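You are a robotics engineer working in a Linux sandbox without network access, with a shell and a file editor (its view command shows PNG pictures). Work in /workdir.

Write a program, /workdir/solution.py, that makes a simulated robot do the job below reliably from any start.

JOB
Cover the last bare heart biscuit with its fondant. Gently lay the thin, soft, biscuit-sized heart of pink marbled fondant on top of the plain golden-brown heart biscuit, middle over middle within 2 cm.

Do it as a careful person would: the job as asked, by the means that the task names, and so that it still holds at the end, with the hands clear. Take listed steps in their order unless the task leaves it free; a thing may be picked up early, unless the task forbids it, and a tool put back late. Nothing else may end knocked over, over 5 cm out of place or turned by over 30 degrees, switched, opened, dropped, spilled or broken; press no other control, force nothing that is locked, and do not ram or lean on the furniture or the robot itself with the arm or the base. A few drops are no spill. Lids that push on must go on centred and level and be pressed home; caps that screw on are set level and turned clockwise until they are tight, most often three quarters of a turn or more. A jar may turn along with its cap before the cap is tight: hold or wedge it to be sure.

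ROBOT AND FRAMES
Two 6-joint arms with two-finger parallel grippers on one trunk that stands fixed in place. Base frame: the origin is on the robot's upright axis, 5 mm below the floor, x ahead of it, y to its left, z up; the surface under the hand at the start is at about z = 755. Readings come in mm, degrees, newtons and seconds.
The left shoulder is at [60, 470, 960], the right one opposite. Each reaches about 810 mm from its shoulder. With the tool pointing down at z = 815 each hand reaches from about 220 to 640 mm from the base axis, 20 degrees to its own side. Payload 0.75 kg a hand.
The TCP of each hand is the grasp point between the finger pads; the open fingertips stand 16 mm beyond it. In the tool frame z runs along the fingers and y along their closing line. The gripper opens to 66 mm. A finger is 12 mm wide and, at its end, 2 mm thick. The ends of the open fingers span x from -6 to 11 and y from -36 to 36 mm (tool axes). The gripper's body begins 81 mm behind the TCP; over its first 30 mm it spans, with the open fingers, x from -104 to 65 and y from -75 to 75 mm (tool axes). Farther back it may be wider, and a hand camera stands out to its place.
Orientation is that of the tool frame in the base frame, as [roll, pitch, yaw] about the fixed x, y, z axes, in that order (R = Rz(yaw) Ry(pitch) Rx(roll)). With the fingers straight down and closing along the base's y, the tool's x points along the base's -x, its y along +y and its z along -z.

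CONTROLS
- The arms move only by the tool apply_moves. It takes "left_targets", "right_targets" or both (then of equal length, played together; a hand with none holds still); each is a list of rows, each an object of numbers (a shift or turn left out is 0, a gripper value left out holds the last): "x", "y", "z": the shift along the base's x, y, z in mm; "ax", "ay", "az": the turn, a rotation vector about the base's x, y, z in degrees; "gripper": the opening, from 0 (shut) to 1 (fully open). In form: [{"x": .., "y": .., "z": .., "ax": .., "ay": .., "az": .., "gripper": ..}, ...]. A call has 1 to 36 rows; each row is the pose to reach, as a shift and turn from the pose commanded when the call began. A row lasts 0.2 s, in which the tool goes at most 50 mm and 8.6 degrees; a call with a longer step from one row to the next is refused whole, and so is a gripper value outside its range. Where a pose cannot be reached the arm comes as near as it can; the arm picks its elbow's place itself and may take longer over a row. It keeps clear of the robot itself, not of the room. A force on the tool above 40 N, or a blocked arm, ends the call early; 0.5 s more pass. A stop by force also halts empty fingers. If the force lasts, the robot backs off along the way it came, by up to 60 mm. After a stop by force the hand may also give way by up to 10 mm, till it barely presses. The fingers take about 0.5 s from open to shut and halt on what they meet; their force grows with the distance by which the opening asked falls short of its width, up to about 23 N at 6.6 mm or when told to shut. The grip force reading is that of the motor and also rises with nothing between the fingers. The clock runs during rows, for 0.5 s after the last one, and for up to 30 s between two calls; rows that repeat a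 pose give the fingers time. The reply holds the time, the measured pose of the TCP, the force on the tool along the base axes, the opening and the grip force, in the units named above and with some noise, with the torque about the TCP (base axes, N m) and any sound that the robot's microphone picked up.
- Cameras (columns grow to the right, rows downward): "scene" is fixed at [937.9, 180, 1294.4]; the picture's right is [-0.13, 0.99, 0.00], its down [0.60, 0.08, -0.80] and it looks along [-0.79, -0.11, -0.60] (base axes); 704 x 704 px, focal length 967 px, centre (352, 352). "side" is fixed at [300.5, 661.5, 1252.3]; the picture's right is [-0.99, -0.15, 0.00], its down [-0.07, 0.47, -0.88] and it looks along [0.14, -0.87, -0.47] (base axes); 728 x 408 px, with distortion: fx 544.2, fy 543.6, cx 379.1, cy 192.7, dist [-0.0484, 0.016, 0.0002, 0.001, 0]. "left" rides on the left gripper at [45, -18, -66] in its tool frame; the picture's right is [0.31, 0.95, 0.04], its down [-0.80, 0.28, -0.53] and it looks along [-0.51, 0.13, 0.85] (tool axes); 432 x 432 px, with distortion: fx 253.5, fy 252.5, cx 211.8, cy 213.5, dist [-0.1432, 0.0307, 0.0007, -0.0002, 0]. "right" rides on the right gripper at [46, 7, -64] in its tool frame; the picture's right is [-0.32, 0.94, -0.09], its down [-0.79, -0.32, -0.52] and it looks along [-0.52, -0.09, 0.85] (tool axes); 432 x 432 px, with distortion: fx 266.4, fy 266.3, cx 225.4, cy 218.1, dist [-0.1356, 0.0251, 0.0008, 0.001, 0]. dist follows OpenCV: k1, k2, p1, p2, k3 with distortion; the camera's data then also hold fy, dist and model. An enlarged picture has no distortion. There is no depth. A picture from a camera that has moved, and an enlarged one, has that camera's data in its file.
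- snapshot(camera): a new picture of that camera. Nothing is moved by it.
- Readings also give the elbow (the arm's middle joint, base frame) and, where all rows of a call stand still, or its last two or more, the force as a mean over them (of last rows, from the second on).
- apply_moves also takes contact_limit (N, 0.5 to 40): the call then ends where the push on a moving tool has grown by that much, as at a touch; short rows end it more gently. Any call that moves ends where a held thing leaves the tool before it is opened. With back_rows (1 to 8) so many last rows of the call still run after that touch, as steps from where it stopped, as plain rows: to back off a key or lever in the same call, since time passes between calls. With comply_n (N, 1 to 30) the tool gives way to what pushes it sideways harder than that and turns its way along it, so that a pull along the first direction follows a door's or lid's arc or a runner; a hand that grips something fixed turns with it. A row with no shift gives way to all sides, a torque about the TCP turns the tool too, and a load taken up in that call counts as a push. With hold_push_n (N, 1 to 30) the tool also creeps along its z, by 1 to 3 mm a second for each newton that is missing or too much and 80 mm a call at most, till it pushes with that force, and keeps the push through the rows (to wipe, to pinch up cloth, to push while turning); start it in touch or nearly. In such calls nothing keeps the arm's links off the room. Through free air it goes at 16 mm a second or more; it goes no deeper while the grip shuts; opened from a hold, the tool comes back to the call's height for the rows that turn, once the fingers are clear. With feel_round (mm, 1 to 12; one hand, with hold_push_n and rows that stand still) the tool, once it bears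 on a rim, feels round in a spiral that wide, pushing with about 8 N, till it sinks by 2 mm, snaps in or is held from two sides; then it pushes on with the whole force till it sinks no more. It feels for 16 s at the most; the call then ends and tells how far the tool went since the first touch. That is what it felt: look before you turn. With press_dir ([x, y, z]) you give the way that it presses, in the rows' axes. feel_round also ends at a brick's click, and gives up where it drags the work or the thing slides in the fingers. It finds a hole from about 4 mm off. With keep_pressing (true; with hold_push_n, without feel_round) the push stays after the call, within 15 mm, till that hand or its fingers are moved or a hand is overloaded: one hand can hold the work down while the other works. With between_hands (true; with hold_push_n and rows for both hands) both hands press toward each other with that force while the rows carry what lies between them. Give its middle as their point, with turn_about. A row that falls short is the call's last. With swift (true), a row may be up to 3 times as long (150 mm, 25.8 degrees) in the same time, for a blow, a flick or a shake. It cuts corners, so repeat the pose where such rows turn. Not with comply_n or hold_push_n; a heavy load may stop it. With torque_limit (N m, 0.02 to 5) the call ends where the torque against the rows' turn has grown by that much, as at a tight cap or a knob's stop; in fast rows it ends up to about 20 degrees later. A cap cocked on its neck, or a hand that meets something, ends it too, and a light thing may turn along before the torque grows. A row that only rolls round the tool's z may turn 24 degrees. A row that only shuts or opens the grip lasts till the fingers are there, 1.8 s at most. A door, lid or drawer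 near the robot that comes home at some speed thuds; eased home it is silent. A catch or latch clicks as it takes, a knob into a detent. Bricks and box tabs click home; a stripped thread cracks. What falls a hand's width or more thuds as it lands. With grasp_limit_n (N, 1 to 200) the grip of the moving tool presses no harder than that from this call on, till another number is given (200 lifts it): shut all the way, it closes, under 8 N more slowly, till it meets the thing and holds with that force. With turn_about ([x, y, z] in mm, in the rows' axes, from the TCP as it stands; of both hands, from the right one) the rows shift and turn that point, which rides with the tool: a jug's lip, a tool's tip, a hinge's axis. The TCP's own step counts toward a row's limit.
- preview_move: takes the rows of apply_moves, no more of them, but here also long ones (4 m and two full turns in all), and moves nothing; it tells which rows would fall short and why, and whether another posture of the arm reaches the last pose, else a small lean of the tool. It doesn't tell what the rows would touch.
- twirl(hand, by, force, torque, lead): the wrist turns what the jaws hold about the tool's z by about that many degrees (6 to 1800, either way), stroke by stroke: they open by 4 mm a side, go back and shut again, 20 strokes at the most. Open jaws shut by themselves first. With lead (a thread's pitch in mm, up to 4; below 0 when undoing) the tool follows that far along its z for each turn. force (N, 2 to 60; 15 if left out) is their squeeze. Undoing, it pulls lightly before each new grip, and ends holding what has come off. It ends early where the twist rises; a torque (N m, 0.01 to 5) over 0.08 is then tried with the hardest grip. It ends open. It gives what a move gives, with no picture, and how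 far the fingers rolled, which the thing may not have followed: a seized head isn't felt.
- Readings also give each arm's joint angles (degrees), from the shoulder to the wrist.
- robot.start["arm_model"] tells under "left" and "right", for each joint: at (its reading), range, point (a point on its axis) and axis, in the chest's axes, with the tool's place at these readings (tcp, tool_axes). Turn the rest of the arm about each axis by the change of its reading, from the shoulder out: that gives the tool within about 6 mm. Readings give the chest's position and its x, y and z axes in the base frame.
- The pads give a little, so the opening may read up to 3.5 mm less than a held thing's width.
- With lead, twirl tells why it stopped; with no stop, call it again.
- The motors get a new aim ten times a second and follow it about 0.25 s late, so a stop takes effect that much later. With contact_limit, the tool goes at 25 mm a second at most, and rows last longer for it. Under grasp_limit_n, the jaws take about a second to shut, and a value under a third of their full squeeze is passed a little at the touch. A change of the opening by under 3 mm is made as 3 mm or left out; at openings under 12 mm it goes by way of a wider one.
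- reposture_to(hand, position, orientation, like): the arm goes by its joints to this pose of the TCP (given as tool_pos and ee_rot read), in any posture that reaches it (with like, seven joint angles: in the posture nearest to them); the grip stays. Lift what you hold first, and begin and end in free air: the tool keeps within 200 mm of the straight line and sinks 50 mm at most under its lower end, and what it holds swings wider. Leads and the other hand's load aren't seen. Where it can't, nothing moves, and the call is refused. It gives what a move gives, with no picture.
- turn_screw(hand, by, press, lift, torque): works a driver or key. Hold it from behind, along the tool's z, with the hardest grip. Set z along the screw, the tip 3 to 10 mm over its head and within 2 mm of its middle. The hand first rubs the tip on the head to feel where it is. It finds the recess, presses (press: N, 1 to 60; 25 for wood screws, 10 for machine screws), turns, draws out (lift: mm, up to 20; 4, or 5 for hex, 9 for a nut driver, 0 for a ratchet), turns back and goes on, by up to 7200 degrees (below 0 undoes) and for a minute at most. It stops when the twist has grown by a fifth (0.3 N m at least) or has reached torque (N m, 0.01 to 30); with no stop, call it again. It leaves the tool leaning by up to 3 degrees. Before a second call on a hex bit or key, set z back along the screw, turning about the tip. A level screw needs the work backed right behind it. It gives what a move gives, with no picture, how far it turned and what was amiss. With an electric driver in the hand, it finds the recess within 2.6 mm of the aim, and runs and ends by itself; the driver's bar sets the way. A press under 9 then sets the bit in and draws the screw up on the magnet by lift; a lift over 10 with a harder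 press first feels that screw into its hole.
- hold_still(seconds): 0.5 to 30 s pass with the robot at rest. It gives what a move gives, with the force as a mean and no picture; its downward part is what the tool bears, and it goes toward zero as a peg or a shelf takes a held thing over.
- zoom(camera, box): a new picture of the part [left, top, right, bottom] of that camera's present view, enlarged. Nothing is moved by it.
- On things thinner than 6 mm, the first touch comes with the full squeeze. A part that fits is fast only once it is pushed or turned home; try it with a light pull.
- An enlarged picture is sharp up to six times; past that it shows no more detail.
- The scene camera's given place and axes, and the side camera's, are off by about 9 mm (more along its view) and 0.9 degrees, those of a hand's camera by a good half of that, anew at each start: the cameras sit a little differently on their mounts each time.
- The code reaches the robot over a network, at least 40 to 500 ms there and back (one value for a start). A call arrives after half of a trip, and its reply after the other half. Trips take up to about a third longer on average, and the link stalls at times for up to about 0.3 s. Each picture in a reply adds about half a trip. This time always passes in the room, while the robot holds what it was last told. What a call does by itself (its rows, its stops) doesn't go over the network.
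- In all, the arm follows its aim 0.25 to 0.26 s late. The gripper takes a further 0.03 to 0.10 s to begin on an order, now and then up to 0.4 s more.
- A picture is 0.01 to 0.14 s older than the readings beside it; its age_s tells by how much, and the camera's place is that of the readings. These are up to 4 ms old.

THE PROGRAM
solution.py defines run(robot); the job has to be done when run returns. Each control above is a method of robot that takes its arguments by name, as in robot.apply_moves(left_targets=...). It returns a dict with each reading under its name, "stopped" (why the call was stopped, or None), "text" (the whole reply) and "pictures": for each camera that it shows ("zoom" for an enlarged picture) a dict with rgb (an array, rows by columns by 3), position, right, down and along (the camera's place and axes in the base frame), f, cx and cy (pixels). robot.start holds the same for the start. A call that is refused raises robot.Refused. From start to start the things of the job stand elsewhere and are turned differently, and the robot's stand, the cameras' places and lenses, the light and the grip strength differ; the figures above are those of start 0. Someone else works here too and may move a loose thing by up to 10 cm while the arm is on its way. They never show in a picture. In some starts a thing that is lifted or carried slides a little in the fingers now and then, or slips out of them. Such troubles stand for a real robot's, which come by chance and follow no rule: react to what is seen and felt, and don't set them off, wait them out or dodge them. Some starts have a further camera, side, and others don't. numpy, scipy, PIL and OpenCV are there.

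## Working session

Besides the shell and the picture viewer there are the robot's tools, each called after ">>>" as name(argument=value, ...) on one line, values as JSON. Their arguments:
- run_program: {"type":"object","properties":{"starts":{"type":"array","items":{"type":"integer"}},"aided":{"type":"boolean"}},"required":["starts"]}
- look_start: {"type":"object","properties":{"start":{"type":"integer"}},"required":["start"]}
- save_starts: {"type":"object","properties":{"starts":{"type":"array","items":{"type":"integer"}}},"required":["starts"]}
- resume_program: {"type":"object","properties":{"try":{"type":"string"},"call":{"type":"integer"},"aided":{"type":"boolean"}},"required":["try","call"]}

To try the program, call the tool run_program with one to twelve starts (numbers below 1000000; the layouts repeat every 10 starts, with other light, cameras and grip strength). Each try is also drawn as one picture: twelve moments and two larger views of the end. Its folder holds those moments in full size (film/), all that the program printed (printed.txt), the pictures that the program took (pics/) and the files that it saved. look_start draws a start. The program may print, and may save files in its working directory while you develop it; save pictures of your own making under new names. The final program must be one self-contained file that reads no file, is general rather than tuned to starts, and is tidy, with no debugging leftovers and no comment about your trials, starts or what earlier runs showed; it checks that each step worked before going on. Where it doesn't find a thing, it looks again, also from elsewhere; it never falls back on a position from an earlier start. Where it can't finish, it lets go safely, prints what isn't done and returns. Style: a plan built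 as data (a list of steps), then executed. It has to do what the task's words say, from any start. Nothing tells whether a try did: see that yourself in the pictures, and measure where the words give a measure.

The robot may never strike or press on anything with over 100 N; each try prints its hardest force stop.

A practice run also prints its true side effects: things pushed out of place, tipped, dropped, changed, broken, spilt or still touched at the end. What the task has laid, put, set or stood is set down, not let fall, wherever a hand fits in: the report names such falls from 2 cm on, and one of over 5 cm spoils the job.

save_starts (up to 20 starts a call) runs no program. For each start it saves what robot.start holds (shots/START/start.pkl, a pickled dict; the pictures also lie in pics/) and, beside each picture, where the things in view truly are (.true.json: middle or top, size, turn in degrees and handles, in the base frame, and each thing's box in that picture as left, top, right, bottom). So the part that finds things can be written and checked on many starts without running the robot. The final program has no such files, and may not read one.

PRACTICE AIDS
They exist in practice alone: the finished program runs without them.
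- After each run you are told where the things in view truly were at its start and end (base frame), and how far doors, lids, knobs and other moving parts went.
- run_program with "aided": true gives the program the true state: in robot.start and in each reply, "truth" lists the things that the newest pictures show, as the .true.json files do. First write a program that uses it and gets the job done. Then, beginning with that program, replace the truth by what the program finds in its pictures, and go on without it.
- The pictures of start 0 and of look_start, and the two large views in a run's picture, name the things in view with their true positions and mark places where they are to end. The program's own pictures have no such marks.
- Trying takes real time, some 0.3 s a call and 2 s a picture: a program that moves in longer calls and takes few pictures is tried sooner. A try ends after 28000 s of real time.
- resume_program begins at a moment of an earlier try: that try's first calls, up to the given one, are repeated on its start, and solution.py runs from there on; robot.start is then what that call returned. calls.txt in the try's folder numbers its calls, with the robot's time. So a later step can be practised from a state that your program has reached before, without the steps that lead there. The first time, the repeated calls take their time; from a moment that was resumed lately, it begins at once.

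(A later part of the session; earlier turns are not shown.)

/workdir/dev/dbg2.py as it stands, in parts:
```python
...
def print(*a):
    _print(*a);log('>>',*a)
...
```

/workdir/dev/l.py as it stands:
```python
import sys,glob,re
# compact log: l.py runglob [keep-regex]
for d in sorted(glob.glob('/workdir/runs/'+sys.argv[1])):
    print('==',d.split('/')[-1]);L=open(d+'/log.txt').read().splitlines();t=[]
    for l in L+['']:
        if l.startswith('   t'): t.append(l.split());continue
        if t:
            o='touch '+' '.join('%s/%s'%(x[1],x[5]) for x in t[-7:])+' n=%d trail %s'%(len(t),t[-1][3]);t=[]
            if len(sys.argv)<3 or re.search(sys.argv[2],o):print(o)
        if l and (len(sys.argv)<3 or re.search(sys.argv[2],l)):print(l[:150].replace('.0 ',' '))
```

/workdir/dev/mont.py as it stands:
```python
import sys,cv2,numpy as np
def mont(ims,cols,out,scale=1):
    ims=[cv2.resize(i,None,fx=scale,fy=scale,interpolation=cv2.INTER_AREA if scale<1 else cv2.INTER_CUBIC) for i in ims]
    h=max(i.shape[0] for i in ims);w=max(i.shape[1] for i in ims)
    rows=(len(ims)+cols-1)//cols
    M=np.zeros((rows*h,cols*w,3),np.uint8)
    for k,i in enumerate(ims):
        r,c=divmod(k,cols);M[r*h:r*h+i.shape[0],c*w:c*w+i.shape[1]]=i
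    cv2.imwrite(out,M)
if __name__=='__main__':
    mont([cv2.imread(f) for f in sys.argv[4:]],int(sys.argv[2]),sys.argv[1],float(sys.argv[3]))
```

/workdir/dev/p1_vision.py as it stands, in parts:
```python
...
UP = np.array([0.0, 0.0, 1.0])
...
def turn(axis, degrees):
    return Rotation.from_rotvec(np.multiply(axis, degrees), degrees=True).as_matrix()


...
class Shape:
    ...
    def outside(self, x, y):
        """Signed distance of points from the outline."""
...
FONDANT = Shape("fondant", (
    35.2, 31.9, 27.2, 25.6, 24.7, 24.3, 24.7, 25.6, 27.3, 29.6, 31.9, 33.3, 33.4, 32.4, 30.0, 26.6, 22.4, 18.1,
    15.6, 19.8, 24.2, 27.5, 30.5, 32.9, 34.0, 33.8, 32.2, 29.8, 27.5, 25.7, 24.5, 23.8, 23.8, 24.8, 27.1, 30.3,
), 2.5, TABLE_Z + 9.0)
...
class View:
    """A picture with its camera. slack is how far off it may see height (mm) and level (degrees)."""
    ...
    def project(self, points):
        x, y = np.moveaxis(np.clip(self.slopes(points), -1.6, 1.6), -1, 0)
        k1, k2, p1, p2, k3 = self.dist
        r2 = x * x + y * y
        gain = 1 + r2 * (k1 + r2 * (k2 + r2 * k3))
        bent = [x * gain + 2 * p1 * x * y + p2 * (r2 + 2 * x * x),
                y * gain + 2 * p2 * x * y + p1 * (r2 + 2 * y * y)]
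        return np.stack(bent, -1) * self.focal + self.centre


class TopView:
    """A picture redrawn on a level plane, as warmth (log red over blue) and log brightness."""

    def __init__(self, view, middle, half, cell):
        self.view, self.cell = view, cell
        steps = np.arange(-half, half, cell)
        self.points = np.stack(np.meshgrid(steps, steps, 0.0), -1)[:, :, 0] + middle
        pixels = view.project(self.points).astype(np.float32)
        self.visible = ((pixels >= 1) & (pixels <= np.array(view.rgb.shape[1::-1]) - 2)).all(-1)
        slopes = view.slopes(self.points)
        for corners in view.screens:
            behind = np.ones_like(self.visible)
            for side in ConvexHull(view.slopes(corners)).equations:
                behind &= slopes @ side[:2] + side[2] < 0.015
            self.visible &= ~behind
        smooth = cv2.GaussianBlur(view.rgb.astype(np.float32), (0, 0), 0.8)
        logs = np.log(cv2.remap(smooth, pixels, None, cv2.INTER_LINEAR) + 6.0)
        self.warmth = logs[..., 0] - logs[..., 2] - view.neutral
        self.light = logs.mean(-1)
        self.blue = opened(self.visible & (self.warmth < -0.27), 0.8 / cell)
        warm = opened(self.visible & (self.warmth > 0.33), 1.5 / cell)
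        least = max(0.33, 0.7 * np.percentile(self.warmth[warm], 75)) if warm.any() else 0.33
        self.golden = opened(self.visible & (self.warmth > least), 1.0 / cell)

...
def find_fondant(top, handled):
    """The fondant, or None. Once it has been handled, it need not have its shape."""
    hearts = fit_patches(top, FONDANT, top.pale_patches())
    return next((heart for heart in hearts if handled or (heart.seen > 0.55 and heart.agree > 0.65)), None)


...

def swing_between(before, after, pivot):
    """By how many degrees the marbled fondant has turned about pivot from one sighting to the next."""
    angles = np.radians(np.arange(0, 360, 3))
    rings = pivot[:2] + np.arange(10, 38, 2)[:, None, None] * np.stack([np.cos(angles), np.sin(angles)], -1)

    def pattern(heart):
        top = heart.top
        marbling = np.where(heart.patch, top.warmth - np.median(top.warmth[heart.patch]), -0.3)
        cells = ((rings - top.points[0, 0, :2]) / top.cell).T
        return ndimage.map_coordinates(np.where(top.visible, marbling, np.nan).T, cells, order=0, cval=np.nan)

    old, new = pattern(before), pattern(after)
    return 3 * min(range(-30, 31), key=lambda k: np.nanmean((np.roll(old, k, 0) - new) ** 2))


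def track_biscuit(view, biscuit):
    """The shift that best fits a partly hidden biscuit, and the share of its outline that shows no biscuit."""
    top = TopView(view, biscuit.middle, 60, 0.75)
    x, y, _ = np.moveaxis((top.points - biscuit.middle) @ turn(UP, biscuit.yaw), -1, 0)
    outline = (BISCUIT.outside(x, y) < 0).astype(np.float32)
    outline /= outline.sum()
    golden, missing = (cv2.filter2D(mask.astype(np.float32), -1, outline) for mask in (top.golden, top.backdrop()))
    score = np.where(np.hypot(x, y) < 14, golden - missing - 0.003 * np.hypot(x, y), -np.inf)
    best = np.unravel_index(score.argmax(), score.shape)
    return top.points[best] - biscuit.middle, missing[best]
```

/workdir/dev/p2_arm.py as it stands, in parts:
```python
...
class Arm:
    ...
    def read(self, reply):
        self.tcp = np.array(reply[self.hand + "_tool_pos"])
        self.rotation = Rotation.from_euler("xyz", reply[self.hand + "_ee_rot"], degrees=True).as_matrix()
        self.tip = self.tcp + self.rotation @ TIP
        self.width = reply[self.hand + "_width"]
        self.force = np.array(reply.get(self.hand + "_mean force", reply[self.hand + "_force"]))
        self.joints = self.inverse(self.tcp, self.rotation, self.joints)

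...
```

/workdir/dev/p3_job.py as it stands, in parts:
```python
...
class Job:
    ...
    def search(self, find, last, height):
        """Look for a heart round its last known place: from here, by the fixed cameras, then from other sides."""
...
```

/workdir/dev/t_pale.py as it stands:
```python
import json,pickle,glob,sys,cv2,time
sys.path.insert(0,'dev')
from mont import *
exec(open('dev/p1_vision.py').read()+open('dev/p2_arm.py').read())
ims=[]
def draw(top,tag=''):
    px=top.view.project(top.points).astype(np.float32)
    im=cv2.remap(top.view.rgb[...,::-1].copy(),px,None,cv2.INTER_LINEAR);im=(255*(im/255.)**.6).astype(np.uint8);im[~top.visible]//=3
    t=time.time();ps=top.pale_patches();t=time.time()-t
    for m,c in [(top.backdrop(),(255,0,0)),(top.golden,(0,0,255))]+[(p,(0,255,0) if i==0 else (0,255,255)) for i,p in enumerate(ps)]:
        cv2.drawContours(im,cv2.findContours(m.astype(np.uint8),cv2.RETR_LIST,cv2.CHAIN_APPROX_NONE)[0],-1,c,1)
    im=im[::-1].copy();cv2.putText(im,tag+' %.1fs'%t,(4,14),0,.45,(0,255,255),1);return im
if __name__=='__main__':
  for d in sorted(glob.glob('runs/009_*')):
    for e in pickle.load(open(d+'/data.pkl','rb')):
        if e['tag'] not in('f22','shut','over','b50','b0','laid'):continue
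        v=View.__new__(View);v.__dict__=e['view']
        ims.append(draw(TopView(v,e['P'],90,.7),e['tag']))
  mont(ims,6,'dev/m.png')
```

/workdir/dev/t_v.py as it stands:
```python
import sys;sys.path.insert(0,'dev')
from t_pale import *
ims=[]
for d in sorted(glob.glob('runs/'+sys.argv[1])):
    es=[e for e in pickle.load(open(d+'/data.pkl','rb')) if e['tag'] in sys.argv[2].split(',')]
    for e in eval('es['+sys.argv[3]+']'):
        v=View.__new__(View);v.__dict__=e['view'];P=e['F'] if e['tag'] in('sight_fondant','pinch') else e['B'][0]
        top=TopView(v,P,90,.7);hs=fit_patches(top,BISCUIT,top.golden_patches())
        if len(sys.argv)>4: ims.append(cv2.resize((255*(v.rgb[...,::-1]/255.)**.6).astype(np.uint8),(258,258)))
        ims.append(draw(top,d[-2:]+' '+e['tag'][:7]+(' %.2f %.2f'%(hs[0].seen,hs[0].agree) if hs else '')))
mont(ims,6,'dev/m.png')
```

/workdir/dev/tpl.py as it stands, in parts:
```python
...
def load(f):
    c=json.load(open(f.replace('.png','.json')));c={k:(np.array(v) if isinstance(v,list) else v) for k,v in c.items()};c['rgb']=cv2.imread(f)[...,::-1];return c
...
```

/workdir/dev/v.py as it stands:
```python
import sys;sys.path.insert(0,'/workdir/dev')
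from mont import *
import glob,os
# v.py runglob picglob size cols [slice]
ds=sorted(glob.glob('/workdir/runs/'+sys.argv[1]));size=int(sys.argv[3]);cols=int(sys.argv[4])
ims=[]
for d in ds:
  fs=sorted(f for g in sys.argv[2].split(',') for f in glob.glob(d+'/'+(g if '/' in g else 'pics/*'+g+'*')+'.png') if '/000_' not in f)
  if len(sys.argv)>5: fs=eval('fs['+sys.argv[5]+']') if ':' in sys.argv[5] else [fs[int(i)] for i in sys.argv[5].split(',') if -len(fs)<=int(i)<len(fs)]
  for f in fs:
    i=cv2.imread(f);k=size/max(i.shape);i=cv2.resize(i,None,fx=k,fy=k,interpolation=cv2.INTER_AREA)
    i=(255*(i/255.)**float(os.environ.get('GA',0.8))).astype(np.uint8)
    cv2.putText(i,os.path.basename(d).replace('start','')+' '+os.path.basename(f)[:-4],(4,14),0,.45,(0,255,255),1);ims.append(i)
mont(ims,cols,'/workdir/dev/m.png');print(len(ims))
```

>>> run_program(starts=[4,5,7,18], aided=true)

```text
start 4: the program ran to its end; ended at 83 s after 51 calls; force stops 0; side effects: none; picture: runs/011_start4/film.png
truly, at the start (base frame, mm): fondant heart middle [581.0, 9.0, 756.0]; plain heart biscuit middle [500.0, 38.0, 769.0], turned 18.0 degrees; teddy bear biscuit middle [444.0, 175.0, 769.0], turned 96.0 degrees; water pot middle [323.0, 214.0, 764.0], turned 94.0 degrees; cooling rack middle [467.0, 115.0, 757.0], turned 49.0 degrees; teddy bear biscuit middle [490.0, 134.0, 769.0], turned 96.0 degrees; teddy bear biscuit middle [483.0, 224.0, 769.0], turned 96.0 degrees; phone stand arm middle [447.0, -267.0, 1179.0], turned to 0.0 degrees (shut 0.0, open 170.0); teddy bear biscuit middle [532.0, 181.0, 769.0], turned 96.0 degrees; phone stand middle [458.0, -186.0, 957.0], turned 20.0 degrees; water brush middle [466.0, 354.0, 752.0], turned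 4.0 degrees; teddy bear biscuit middle [613.0, 185.0, 769.0], turned 96.0 degrees; stitching wheel middle [315.0, -112.0, 753.0], turned -66.0 degrees; toothed wheel middle [287.0, -47.0, 752.0], turned to -0.0 degrees (shut 0.0, open 360.0); lustre dust pot middle [546.0, 419.0, 753.0], turned 116.0 degrees; dusting brush middle [637.0, 364.0, 752.0], turned 120.0 degrees
truly, at the end (base frame, mm): fondant heart middle [497.0, 43.0, 774.0]; plain heart biscuit middle [500.0, 38.0, 769.0], turned 18.0 degrees; teddy bear biscuit middle [490.0, 134.0, 769.0], turned 96.0 degrees; cooling rack middle [467.0, 115.0, 757.0], turned 49.0 degrees; teddy bear biscuit middle [444.0, 175.0, 769.0], turned 96.0 degrees; teddy bear biscuit middle [532.0, 181.0, 769.0], turned 96.0 degrees; teddy bear biscuit middle [483.0, 224.0, 769.0], turned 96.0 degrees; teddy bear biscuit middle [613.0, 185.0, 769.0], turned 96.0 degrees; water pot middle [323.0, 214.0, 764.0], turned 94.0 degrees; fondant board middle [655.0, -25.0, 751.0], turned 33.0 degrees; phone stand arm middle [447.0, -267.0, 1179.0], turned to 0.0 degrees (shut 0.0, open 170.0); phone stand middle [458.0, -186.0, 957.0], turned 20.0 degrees; toothed wheel middle [287.0, -47.0, 752.0], turned to -0.0 degrees (shut 0.0, open 360.0); stitching wheel middle [315.0, -112.0, 753.0], turned -66.0 degrees; water brush middle [466.0, 354.0, 752.0], turned 4.0 degrees; dusting brush middle [637.0, 364.0, 752.0], turned 120.0 degrees
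truly, parts that move: phone stand arm turns from 0 (shut) to 170 (open) degrees: 0 at the start, 0 to 0 on the way, 0 at the end; toothed wheel turns from 0 (shut) to 360 (open) degrees: -0 at the start, -0 to -0 on the way, -0 at the end
done

start 5: the program ran to its end; ended at 82 s after 57 calls; force stops 0; side effects: none; picture: runs/011_start5/film.png
truly, at the start (base frame, mm): fondant heart middle [599.0, -34.0, 759.0]; plain heart biscuit middle [566.0, 29.0, 772.0], turned 96.0 degrees; phone stand middle [457.0, -215.0, 978.0], turned 30.0 degrees; water pot middle [400.0, 183.0, 767.0], turned 85.0 degrees; stitching wheel middle [313.0, -92.0, 755.0], turned -95.0 degrees; teddy bear biscuit middle [493.0, 153.0, 772.0], turned 85.0 degrees; toothed wheel middle [320.0, -21.0, 754.0], turned to -0.0 degrees (shut 0.0, open 360.0); cooling rack middle [505.0, 90.0, 760.0], turned 39.0 degrees; phone stand arm middle [462.0, -304.0, 1219.0], turned to 0.0 degrees (shut 0.0, open 170.0); teddy bear biscuit middle [531.0, 104.0, 772.0], turned 85.0 degrees; teddy bear biscuit middle [540.0, 194.0, 772.0], turned 85.0 degrees; fondant smoother middle [492.0, -384.0, 775.0], turned 103.0 degrees; teddy bear biscuit middle [581.0, 143.0, 772.0], turned 85.0 degrees; phone clamp middle [464.0, -413.0, 1212.0], slid to -0.0 (shut 0.0, open 27.0); ball tool middle [571.0, -367.0, 756.0], turned 93.0 degrees; water brush middle [508.0, 329.0, 755.0], turned 25.0 degrees
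truly, at the end (base frame, mm): fondant heart middle [567.0, 36.0, 778.0]; plain heart biscuit middle [566.0, 28.0, 772.0], turned 96.0 degrees; cooling rack middle [505.0, 90.0, 760.0], turned 39.0 degrees; teddy bear biscuit middle [531.0, 104.0, 772.0], turned 85.0 degrees; phone stand middle [457.0, -215.0, 978.0], turned 30.0 degrees; teddy bear biscuit middle [493.0, 153.0, 772.0], turned 85.0 degrees; toothed wheel middle [320.0, -21.0, 754.0], turned to -0.0 degrees (shut 0.0, open 360.0); teddy bear biscuit middle [581.0, 143.0, 772.0], turned 85.0 degrees; stitching wheel middle [313.0, -92.0, 755.0], turned -95.0 degrees; fondant board middle [665.0, -81.0, 754.0], turned 23.0 degrees; teddy bear biscuit middle [540.0, 194.0, 772.0], turned 85.0 degrees; water pot middle [400.0, 183.0, 767.0], turned 85.0 degrees; teddy bear biscuit middle [662.0, 132.0, 772.0], turned 85.0 degrees; teddy bear cutter middle [681.0, -278.0, 759.0], turned 100.0 degrees; water brush middle [508.0, 329.0, 755.0], turned 25.0 degrees; ball tool middle [571.0, -367.0, 756.0], turned 93.0 degrees
truly, parts that move: toothed wheel turns from 0 (shut) to 360 (open) degrees: -0 at the start, -0 to -0 on the way, -0 at the end; phone stand arm turns from 0 (shut) to 170 (open) degrees: 0 at the start, 0 to 0 on the way, 0 at the end; phone clamp slides from 0 (shut) to 27 (open) mm: -0 at the start, -0 to -0 on the way, -0 at the end
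done

start 7: the program ran to its end; ended at 200 s after 148 calls; force stops 0; side effects: none; picture: runs/011_start7/film.png
truly, at the start (base frame, mm): fondant heart middle [585.0, -33.0, 753.0]; plain heart biscuit middle [491.0, -16.0, 766.0], turned 53.0 degrees; phone stand middle [427.0, -245.0, 960.0], turned -1.0 degrees; phone stand arm middle [388.0, -320.0, 1188.0], turned to 0.0 degrees (shut 0.0, open 170.0); stitching wheel middle [299.0, -76.0, 749.0], turned -81.0 degrees; water pot middle [378.0, 176.0, 761.0], turned 88.0 degrees; teddy bear biscuit middle [472.0, 150.0, 766.0], turned 88.0 degrees; toothed wheel middle [288.0, -6.0, 748.0], turned to -0.0 degrees (shut 0.0, open 360.0); phone clamp middle [336.0, -408.0, 1181.0], slid to -0.0 (shut 0.0, open 25.0); cooling rack middle [487.0, 87.0, 754.0], turned 41.0 degrees; teddy bear biscuit middle [512.0, 103.0, 766.0], turned 88.0 degrees; teddy bear biscuit middle [517.0, 193.0, 766.0], turned 88.0 degrees; teddy bear biscuit middle [560.0, 143.0, 766.0], turned 88.0 degrees; water brush middle [519.0, 339.0, 749.0], turned 33.0 degrees; fondant smoother middle [494.0, -402.0, 769.0], turned 64.0 degrees; teddy bear biscuit middle [641.0, 136.0, 766.0], turned 88.0 degrees
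truly, at the end (base frame, mm): fondant heart middle [479.0, 40.0, 772.0]; plain heart biscuit middle [487.0, 36.0, 766.0], turned 46.0 degrees; cooling rack middle [487.0, 88.0, 754.0], turned 41.0 degrees; teddy bear biscuit middle [512.0, 103.0, 766.0], turned 88.0 degrees; teddy bear biscuit middle [472.0, 150.0, 766.0], turned 88.0 degrees; teddy bear biscuit middle [560.0, 143.0, 766.0], turned 88.0 degrees; teddy bear biscuit middle [517.0, 193.0, 766.0], turned 88.0 degrees; water pot middle [378.0, 176.0, 761.0], turned 88.0 degrees; phone stand arm middle [388.0, -320.0, 1188.0], turned to 0.0 degrees (shut 0.0, open 170.0); toothed wheel middle [288.0, -6.0, 748.0], turned to -0.0 degrees (shut 0.0, open 360.0); phone clamp middle [336.0, -408.0, 1181.0], slid to -0.0 (shut 0.0, open 25.0); teddy bear biscuit middle [641.0, 136.0, 766.0], turned 88.0 degrees; stitching wheel middle [299.0, -76.0, 749.0], turned -81.0 degrees; phone stand middle [427.0, -245.0, 960.0], turned -1.0 degrees; fondant board middle [654.0, -77.0, 748.0], turned 25.0 degrees; water brush middle [519.0, 339.0, 749.0], turned 33.0 degrees
truly, parts that move: phone stand arm turns from 0 (shut) to 170 (open) degrees: 0 at the start, 0 to 0 on the way, 0 at the end; toothed wheel turns from 0 (shut) to 360 (open) degrees: -0 at the start, -0 to -0 on the way, -0 at the end; phone clamp slides from 0 (shut) to 25 (open) mm: -0 at the start, -0 to -0 on the way, -0 at the end
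lay the fondant: the biscuit has moved
sight the biscuit: the biscuit wasn't found
done

start 18: the program ran to its end; ended at 66 s after 52 calls; force stops 0; side effects: none; picture: runs/011_start18/film.png
truly, at the start (base frame, mm): fondant heart middle [556.0, 62.0, 754.0]; plain heart biscuit middle [428.0, 24.0, 767.0], turned 164.0 degrees; phone stand middle [401.0, -162.0, 972.0], turned 24.0 degrees; stitching wheel middle [275.0, -43.0, 750.0], turned -92.0 degrees; toothed wheel middle [278.0, 29.0, 749.0], turned to -0.0 degrees (shut 0.0, open 360.0); teddy bear biscuit middle [419.0, 228.0, 767.0], turned 95.0 degrees; cooling rack middle [442.0, 168.0, 755.0], turned 49.0 degrees; water pot middle [316.0, 269.0, 762.0], turned 106.0 degrees; teddy bear biscuit middle [465.0, 187.0, 767.0], turned 95.0 degrees; teddy bear biscuit middle [458.0, 277.0, 767.0], turned 95.0 degrees; teddy bear biscuit middle [507.0, 234.0, 767.0], turned 95.0 degrees; fondant smoother middle [521.0, -299.0, 770.0], turned 87.0 degrees; ball tool middle [591.0, -253.0, 751.0], turned 95.0 degrees; teddy bear biscuit middle [589.0, 238.0, 767.0], turned 95.0 degrees; water brush middle [402.0, 405.0, 750.0], turned 55.0 degrees; fondant board middle [630.0, 28.0, 749.0], turned 33.0 degrees
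truly, at the end (base frame, mm): fondant heart middle [426.0, 23.0, 772.0]; plain heart biscuit middle [428.0, 23.0, 767.0], turned 164.0 degrees; cooling rack middle [442.0, 168.0, 755.0], turned 49.0 degrees; phone stand middle [401.0, -162.0, 972.0], turned 24.0 degrees; toothed wheel middle [278.0, 29.0, 749.0], turned to -0.0 degrees (shut 0.0, open 360.0); teddy bear biscuit middle [465.0, 187.0, 767.0], turned 95.0 degrees; stitching wheel middle [275.0, -43.0, 750.0], turned -92.0 degrees; teddy bear biscuit middle [419.0, 228.0, 767.0], turned 95.0 degrees; teddy bear biscuit middle [507.0, 234.0, 767.0], turned 95.0 degrees; fondant board middle [630.0, 28.0, 749.0], turned 33.0 degrees; teddy bear biscuit middle [458.0, 277.0, 767.0], turned 95.0 degrees; water pot middle [316.0, 269.0, 762.0], turned 106.0 degrees; teddy bear biscuit middle [589.0, 238.0, 767.0], turned 95.0 degrees; fondant smoother middle [521.0, -299.0, 770.0], turned 87.0 degrees; ball tool middle [591.0, -253.0, 751.0], turned 95.0 degrees; teddy bear cutter middle [704.0, -164.0, 754.0], turned 107.0 degrees
truly, parts that move: toothed wheel turns from 0 (shut) to 360 (open) degrees: -0 at the start, -0 to -0 on the way, -0 at the end
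done
```

```bash
cd /workdir; python3 dev/l.py '011_*' 'touch|pinched|lifted|RES|>>|roll|track|down|open|^B'; head -30 runs/011_start18/moves.txt; python3 dev/v.py '011_*' 'zoom' 260 5 -5:
```

```text
== 011_start18
touch 0.3/4.7 0.3/4.9 -0.5/5.8 -0.6/6.0 -0.8/7.0 -1.0/7.6 n=6 trail 5.2
pinched -90 [0.1 -0.7 0.0] 0.00 lean 15.3 twist 133.3
SPY lifted TRUE ((558 60 805.0) 814 801.0)(428 24 767.0) tip [555.7 64.4 806.2]
B ([421.1 22.3 769.8] 87.9 0.86 1.00 [15.8 -7.1 0.2]) [-0.3 -1.5 3.7]
roll -6 lean 0.00 left 0.08 [-0.5 -2.6 37.5]
SPY rolled TRUE ((424 16 803.0) 817 793.0)(428 24 767.0) tip [420.7 19.7 807.4]
track [0.8 1.5 0.0] 0.01
touch 4.2/5.3 2.0/4.8 0.5/4.4 0.3/5.1 0.1/6.2 -0.3/6.7 -0.4/6.8 n=7 trail 3.5
SPY down [-0.3 1.2 2.1] TRUE ((425 21 772.0) 781 770.0)(428 23 767.0) tip [421.6 25.8 771.9]
SPY open TRUE ((427 23 772.0) 777 771.0)(428 23 766.0) tip [422.5 25.6 771.9]
RESULT miss 2.4 [2.2 -0.9 2.5] shift [-0.8 -2.2 0.0] 0.00 yaw 95.5 agree 0.88 area 2745.5
>> done
== 011_start4
touch 1.8/5.9 1.7/6.3 1.3/7.1 0.7/8.1 0.5/7.9 0.6/7.6 n=6 trail 4.7
pinched 15 [0.8 -0.2 0.0] 0.00 lean 34.5 twist 135.8
SPY lifted TRUE ((586 7 812.0) 820 803.0)(500 38 769.0) tip [586.3 6.7 818.3]
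B ([498.1 39.6 771.9] -60.8 0.75 0.96 [-9.1 -7.4 -2.1]) [1.1 2.9 1.5]
roll -106 lean 10 left -0.19 [1.9 -13.5 36.9]
SPY rolled TRUE ((501 26 804.0) 816 789.0)(500 38 769.0) tip [500 26.1 808.9]
track [3 -0.8 0.0] 0.00
touch 3.7/4.9 2.7/5.2 2.8/5.7 2.5/6.0 2.1/6.8 1.8/6.8 n=6 trail 3.6
SPY down [-1.7 2.1 4.3] TRUE ((501 43 776.0) 784 772.0)(500 38 769.0) tip [499.3 40.1 776.3]
SPY open TRUE ((497 42 775.0) 781 773.0)(500 38 769.0) tip [505.6 34.2 778.0]
RESULT miss 5.4 [-4.9 2.1 2.5] shift [0.8 -0.8 0.0] 0.00 yaw -3.6 agree 0.53 area 2581.8
>> done
== 011_start5
touch 2.4/5.6 2.3/5.6 1.4/7.6 1.5/5.2 1.1/4.7 1.0/6.7 0.9/6.4 n=12 trail 6.5
pinched 18 [-5.5 -1.9 0.0] 0.00 lean 37.1 twist 67.1
SPY lifted TRUE ((602 -32 811.0) 820 801.0)(566 29 772.0) tip [605 -27.2 816.6]
B ([562.2 35.2 773.3] 21.6 0.86 0.97 [-13 12.7 -3.8]) [-3.3 -1.1 -3.5]
roll -105 lean 38 left -69.3 [10 1.4 37.5]
SPY rolled TRUE ((579 30 807.0) 824 789.0)(566 29 772.0) tip [572.2 36.6 810.8]
track [0 -0.8 0.0] 0.00
touch 4.7/3.9 3.8/5.4 3.3/5.7 3.3/6.0 3.3/7.3 n=5 trail 4.1
SPY down [-1.2 -1.6 5.8] TRUE ((563 30 779.0) 787 776.0)(566 29 771.0) tip [556.7 36.8 779.1]
SPY open TRUE ((566 33 778.0) 785 776.0)(566 28 772.0) tip [562.6 46.7 787.3]
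RESULT miss 11.2 [6 9.5 2.5] shift [-0.8 0.8 0.0] 0.00 yaw -55.2 agree 0.56 area 2541.0
>> done
== 011_start7
touch 4.5/5.9 2.7/6.2 3.0/5.6 1.8/7.5 1.8/7.3 1.2/8.2 0.9/8.6 n=10 trail 4.5
pinched -75 [-2.4 4.3 0.0] 0.00 lean 32.8 twist 70.3
SPY lifted TRUE ((586 -32 807.0) 815 799.0)(491 -16 766.0) tip [595.2 -33.8 807.3]
B ([496.5 -24.8 760.6] -21.3 0.94 0.99 [4.2 -1.3 -6.0]) [-12 -12 3.2]
roll 152.1 lean 12 left 0.45 [7.1 13.7 29.6]
SPY rolled TRUE ((504 -1.00 794.0) 810 778.0)(485 37 766.0) tip [503.6 -11.1 790.2]
track [-13.5 -2.2 0.0] 0.02
>> lay the fondant: the biscuit has moved
B None [7.2 9.4 41.8]
B None [-3.6 -7.4 -22.7]
B None [-0.8 0.2 -4.6]
B None [0.1 0.6 3.9]
B None [0.6 -1.4 -0.1]
>> sight the biscuit: the biscuit wasn't found
touch 6.6/5.4 5.3/5.2 3.4/5.4 2.6/6.0 2.8/6.1 2.6/6.2 2.0/7.5 n=26 trail 3.5
SPY open TRUE ((428 46 766.0) 776 765.0)(487 36 766.0) tip [428.8 53.8 760.4]
touch 3.6/5.2 3.0/5.0 1.8/5.1 1.1/6.2 0.6/6.7 0.2/7.8 0.1/7.9 n=14 trail 4.8
pinched 0.00 [-0.2 3.1 0.0] 0.20 lean 10.9 twist -27.4
SPY lifted TRUE ((423 34 802.0) 813 790.0)(487 36 766.0) tip [426.9 29.9 803.1]
B ([488.7 35.3 768.6] -29.7 0.72 0.88 [3 6.1 2.0]) [0.8 2.7 -2.7]
roll 47 lean 8 left 0.47 [5 2.4 36.0]
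SPY rolled TRUE ((490 45 802.0) 813 793.0)(487 36 766.0) tip [493.7 37.6 804.6]
track [0 0.8 0.0] 0.00
touch 9.5/2.6 8.9/3.6 8.5/3.9 8.6/4.2 7.4/4.7 5.2/4.1 5.1/4.4 n=7 trail 2.8
SPY down [4.8 -0.5 7.6] TRUE ((488 41 775.0) 785 769.0)(487 36 766.0) tip [491.6 33.1 776.2]
SPY open TRUE ((477 42 771.0) 780 766.0)(487 36 766.0) tip [492.9 34.9 773.4]
RESULT miss 8.3 [-8.2 -0.6 2.5] shift [2.2 1.5 0.0] 0.00 yaw -123.2 agree 0.36 area 2123.5
>> done
r travel 7 [221.0 -71.6 987.4] F [8.2 17.8 3.2] 19.9 q [15.5 80.2 0.1 85.2] lag [-1.5 0.9 0.4 -0.7] +-++-+ 66.0
r travel 10 [220.4 -248.5 995.1] F [6.7 11.5 3.9] 13.9 q [-15.2 115.6 0.6 78.6] lag [-0.8 1.3 -0.1 -0.8] --++-- 66.0
l travel 16 [529.9 74.4 835.9] F [-13.1 10.7 1.9] 17.0 q [56.5 38.6 0.9 74.5] lag [0.4 -0.9 -0.7 0.0] -+-+++ 24.2
l travel 4 [556.7 59.9 801.8] F [6.4 -5.1 4.7] 9.4 q [61.2 36.9 2.0 65.2] lag [1.5 -2.9 -1.2 1.2] -+-+-+ 24.2
l travel 2 [557.9 62.0 787.3] F [-28.2 22.5 2.0] 36.1 q [64.3 33.2 1.6 67.2] lag [1.8 -3.7 -1.5 1.6] -+--+- 24.2
l pinch 5 [558.4 64.0 773.6] F [25.2 -20.2 -4.0] 32.5 q [64.4 35.7 1.1 64.3] lag [-1.0 -2.1 -1.0 0.9] --+--+ 24.2
l pinch 6 [553.4 65.6 756.5] F [4.4 -3.5 4.6] 7.3 q [64.7 38.4 1.9 62.0] lag [1.7 -3.7 -0.9 2.0] -+++-+ 24.2
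l touch 3 [553.4 65.6 756.4] F [-18.9 14.8 4.7] 24.4 q [64.7 38.4 1.9 62.0] lag [1.8 -3.7 -0.9 1.9] -+++-+ 24.2
l touch 3 [553.4 65.6 756.4] F [-21.1 17.2 4.9] 27.7 q [64.7 38.4 1.9 62.0] lag [2.0 -3.7 -0.9 1.7] -+++-+ 24.2
l touch 3 [554.2 64.5 755.6] F [-25.4 19.9 5.8] 32.7 q [65.0 37.9 1.9 61.9] lag [1.7 -3.2 -0.9 1.7] -+++-+ 24.2
l touch 3 [554.2 64.5 755.5] F [-24.1 19.1 6.0] 31.3 q [65.0 37.9 1.9 61.9] lag [1.8 -3.2 -0.9 1.6] -+++-+ 24.2
l touch 3 [554.2 64.6 755.3] F [-22.4 17.6 7.0] 29.4 q [65.0 38.0 1.9 61.8] lag [2.0 -3.3 -0.9 1.5] -+++-+ 24.2
l touch 3 [554.2 64.5 755.1] F [-20.4 16.6 7.6] 27.4 q [65.1 37.9 1.9 61.8] lag [2.0 -3.2 -0.9 1.4] -+++-+ 24.2
l pinch 3 [554.8 63.4 754.9] F [-10.9 8.8 7.1] 15.7 q [65.4 37.2 2.0 62.1] lag [1.7 -2.5 -1.1 1.1] -+++-+ 0.00
l pinch 3 [554.8 63.4 754.9] F [-24.7 19.8 6.0] 32.2 q [65.6 37.0 2.0 62.3] lag [1.5 -2.2 -1.1 0.9] -+++-+ 0.00
l lift 7 [554.0 63.9 767.9] F [7.7 -5.2 -9.0] 12.9 q [64.5 36.6 2.1 64.1] lag [-1.4 -3.1 -1.2 1.7] ---++- 0.00
l lift 9 [555.7 64.4 806.2] F [10.0 -6.9 -7.7] 14.4 q [61.9 34.2 1.7 68.7] lag [-1.6 -2.7 -1.3 1.3] ----+- 0.00
l sight_biscuit 18 [443.8 77.1 809.3] F [20.4 -20.5 -5.1] 29.4 q [49.9 56.1 -0.3 74.1] lag [-1.5 -1.2 -1.0 0.6] +-+-+- 0.00
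l line_up 10 [421.3 21.1 806.1] F [-14.0 17.4 1.0] 22.4 q [57.9 41.1 0.1 80.7] lag [1.0 -2.1 -0.8 0.9] ++-+++ 0.00
l line_up 2 [420.7 19.7 807.4] F [-20.8 25.4 -0.3] 32.8 q [57.9 40.8 0.2 80.9] lag [1.0 -1.9 -0.8 0.8] ++-+++ 0.00
l lay 4 [420.0 25.8 793.6] F [6.4 -9.2 3.0] 11.6 q [58.0 43.5 -0.2 78.9] lag [1.2 -2.5 -1.0 1.2] -++--- 0.00
l lay 3 [424.4 21.8 794.6] F [-21.5 25.0 0.8] 33.0 q [58.5 42.2 0.0 78.5] lag [1.3 -2.6 -0.7 1.0] -+-+-+ 0.00
l lay 8 [420.1 27.5 776.5] F [4.9 -6.1 4.5] 9.0 q [58.8 45.2 0.1 76.4] lag [1.9 -3.3 -0.8 1.8] -+++-+ 0.00
l touch 3 [420.3 27.1 776.5] F [2.3 -2.6 5.3] 6.4 q [58.7 45.4 0.1 76.1] lag [2.1 -3.5 -0.8 2.0] -+++-+ 0.00
l touch 3 [419.8 27.8 774.3] F [-4.6 4.9 4.8] 8.3 q [58.8 45.5 0.1 76.0] lag [2.1 -3.6 -0.8 1.9] -+++-+ 0.00
l touch 3 [420.0 27.9 772.8] F [-13.7 16.8 4.4] 22.1 q [59.1 45.3 0.1 76.0] lag [1.9 -3.3 -0.8 1.7] -+++-+ 0.00
l touch 3 [420.0 28.0 772.6] F [-15.9 19.4 5.1] 25.6 q [59.1 45.3 0.0 76.0] lag [2.0 -3.3 -0.7 1.6] -+++-+ 0.00
l touch 3 [420.0 28.2 772.5] F [-13.4 16.1 6.2] 21.8 q [59.2 45.2 0.1 76.2] lag [2.0 -3.1 -0.7 1.3] -+++-+ 0.00
l touch 3 [420.9 26.6 772.0] F [-18.1 22.7 6.7] 29.8 q [59.6 44.5 0.1 76.2] lag [1.8 -2.4 -0.8 1.1] -+++-+ 0.00
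l touch 3 [421.6 25.8 771.9] F [-19.1 22.6 6.8] 30.3 q [59.8 44.1 0.2 76.3] lag [1.6 -2.0 -0.9 0.9] -+++-+ 0.00
20
```

View /workdir/dev/m.png

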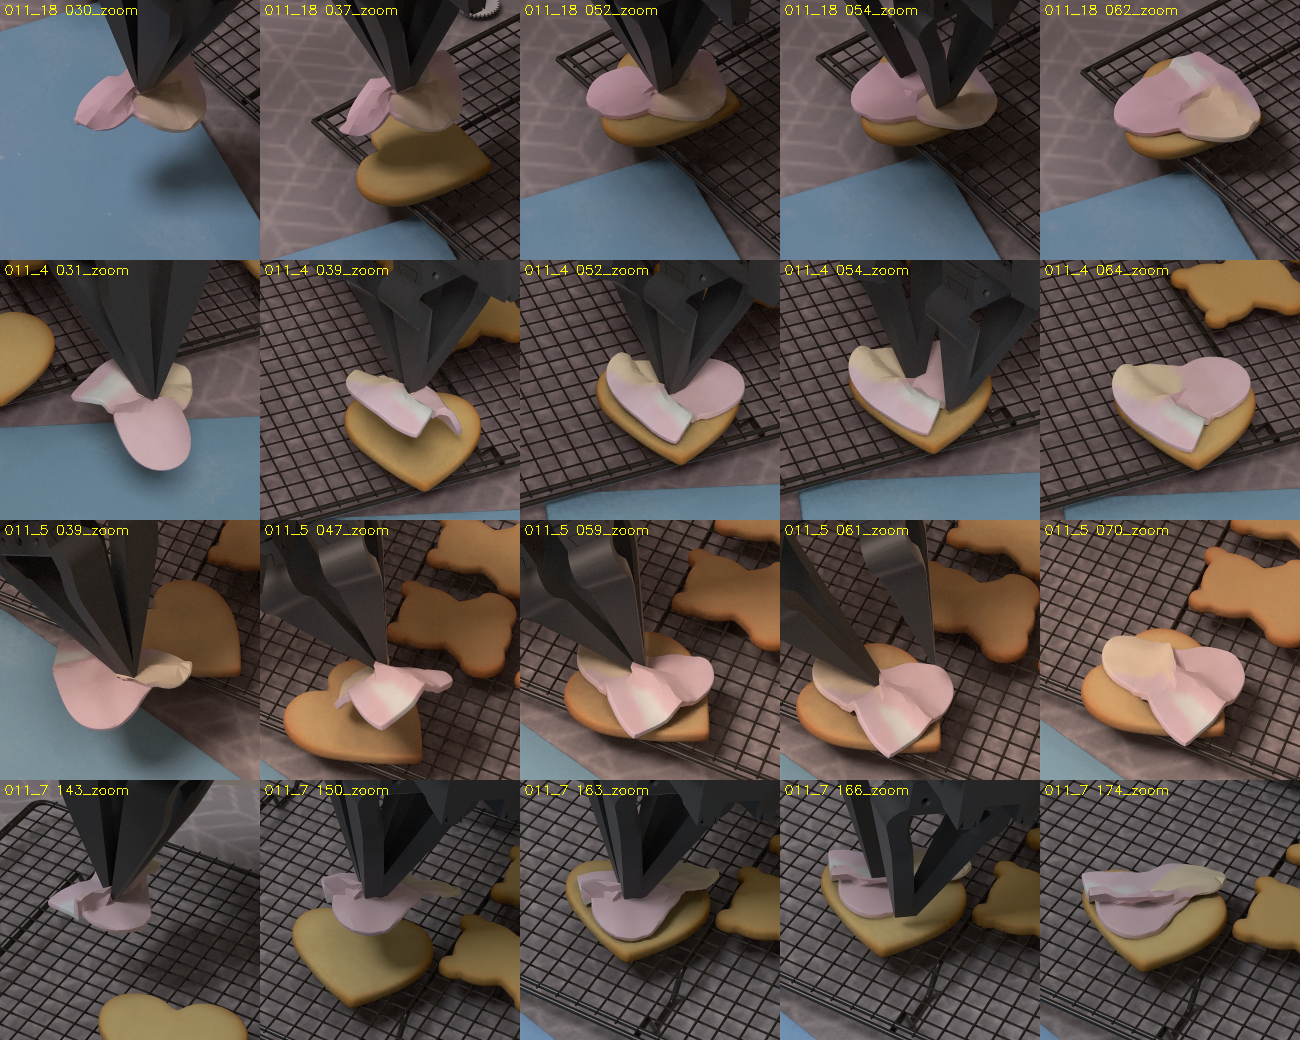

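```bash
cd /workdir; python3 dev/l.py 011_start7 search | head -8; for d in runs/011_*; do python3 - $d <<'E'
import sys,re
L=[l for l in open(sys.argv[1]+'/moves.txt')]
r=sorted(((float(re.search(r'\] ([\d.]+) q',l)[1]),re.search(r'q \[(\S+ \S+)',l)[1]) for l in L),reverse=True)[:4];print(sys.argv[1],r)
E
done
python3 dev/t_v.py '011_*' pinch 0:1 && cp dev/m.png dev/m2.png; python3 dev/t_v.py '011_start7' check_hold 2:8; python3 - <<'E'
import cv2,numpy as np
cv2.imwrite('dev/m.png',np.vstack([cv2.imread('dev/m2.png'),cv2.imread('dev/m.png')]))
E
```

```text
== 011_start7
search None (432 432 3) None
search None (704 704 3) [484.4 30.1 767.0]
search None (432 432 3) None
search None (704 704 3) [485.2 29.5 767.9]
search None (432 432 3) None
search None (704 704 3) [484.2 30 766.7]
search None (432 432 3) None
runs/011_start18 [(38.0, '71.5 -12.3'), (37.0, '71.0 -11.4'), (36.4, '76.7 -2.5'), (36.1, '64.3 33.2')]
runs/011_start4 [(37.7, '59.4 42.7'), (35.0, '55.7 47.3'), (33.4, '58.8 39.4'), (32.7, '58.2 39.6')]
runs/011_start5 [(33.6, '59.0 48.1'), (29.7, '61.7 45.1'), (28.3, '64.6 40.7'), (27.9, '60.4 45.7')]
runs/011_start7 [(37.1, '59.9 39.1'), (33.6, '95.8 -28.4'), (32.9, '63.0 41.2'), (32.9, '56.7 37.7')]
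```

View /workdir/dev/m.png

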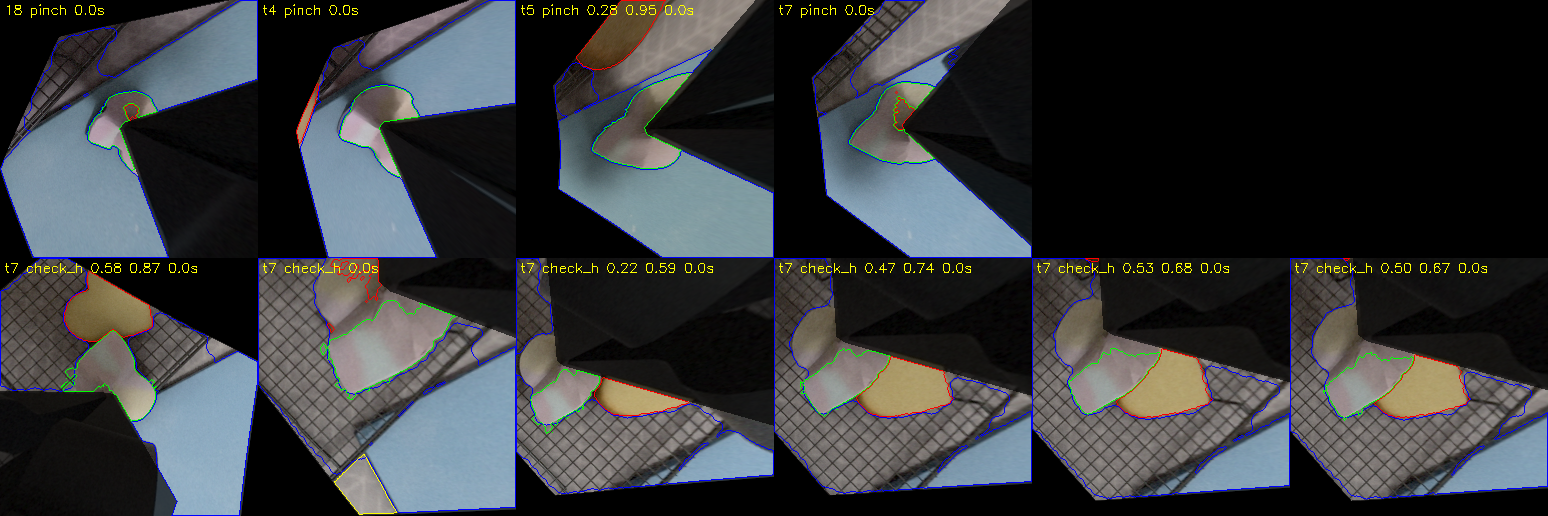

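```bash
cd /workdir; python3 - <<'E'
p='dev/p1_vision.py';s=open(p).read()
a=s.index("        self.visible = ((pixels >= 1)");b=s.index("        smooth = cv2.GaussianBlur(view.rgb.astype")
s=s[:a]+"        self.visible = view.sees(self.points)\n"+s[b:]
s=s.replace('''        return np.stack(bent, -1) * self.focal + self.centre
''','''        return np.stack(bent, -1) * self.focal + self.centre

    def sees(self, points):
        """Which points are in the picture and not behind one of its screens."""
        pixels, slopes = self.project(points), self.slopes(points)
        seen = ((pixels >= 1) & (pixels <= np.array(self.rgb.shape[1::-1]) - 2)).all(-1)
        for corners in self.screens:
            sides = ConvexHull(self.slopes(corners)).equations
            seen &= (slopes @ sides[:, :2].T + sides[:, 2]).max(-1) > 0.015
        return seen
''')
a=s.index("def swing_between");b=s.index("def track_biscuit")
s=s[:a]+'''def swing_of(pinched, yaw, pivot, gather):
    """By how many degrees a fondant that pointed along yaw has turned in being gathered toward pivot."""
    rim = pinched.top.rim(pinched.patch) - pivot
    rim += np.outer(np.tanh(rim @ gather / (gather @ gather) / 2), gather)

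    def misfit(swing):
        x, y, _ = (rim @ turn(UP, yaw + swing)).T
        return np.std(FONDANT.outside(x, y)) + 0.012 * abs(swing)

    return min(range(-66, 67, 3), key=misfit)


'''+s[b:]
s=s.replace('''"""The shift that best fits a partly hidden biscuit, and the share of its outline that shows no biscuit."""
    top = TopView(view, biscuit.middle, 60, 0.75)''','''"""The shift that best fits a partly hidden biscuit, and the shares of it that show golden and missing."""
    top = TopView(view, biscuit.middle, 75, 0.75)''').replace("np.hypot(x, y) < 14, golden","np.hypot(x, y) < 25, golden").replace("biscuit.middle, missing[best]","biscuit.middle, golden[best], missing[best]")
open(p,'w').write(s)
E
cat > dev/t_sw.py <<'E'
import sys;sys.path.insert(0,'dev')
from t_pale import *
for d in sorted(glob.glob('runs/'+sys.argv[1])):
    es=[e for e in pickle.load(open(d+'/data.pkl','rb')) if e['tag'] in('pinch','shut')][:1]
    for e in es:
        v=View.__new__(View);v.__dict__=e['view'];v.slack=(8,3,3)
        h=find_fondant(TopView(v,e['tip'],60,.5),True);P=24 if '011' in d else 14
        print(d,h and [swing_of(h,186 if d[-1] in '048' else 177,e['tip'],e['R'][:,1]*P*g) for g in(.01,.2,.35,.5)])
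E
python3 dev/t_sw.py '009*'; python3 dev/t_sw.py '01[01]*'
```

```text
runs/009_start0 [12, 15, 15, 15]
runs/009_start2 [-36, -39, -39, -42]
runs/009_start4 [0, 0, 0, 0]
runs/010_start18 [-15, -15, -18, -18]
runs/010_start4 [-15, -12, -12, -6]
runs/010_start5 [18, 15, 12, 12]
runs/010_start7 [0, 0, 0, -3]
runs/011_start18 [-9, -12, -18, -24]
runs/011_start4 [0, 0, 0, 3]
runs/011_start5 [21, 21, 21, 21]
runs/011_start7 [15, 9, 9, 9]
```

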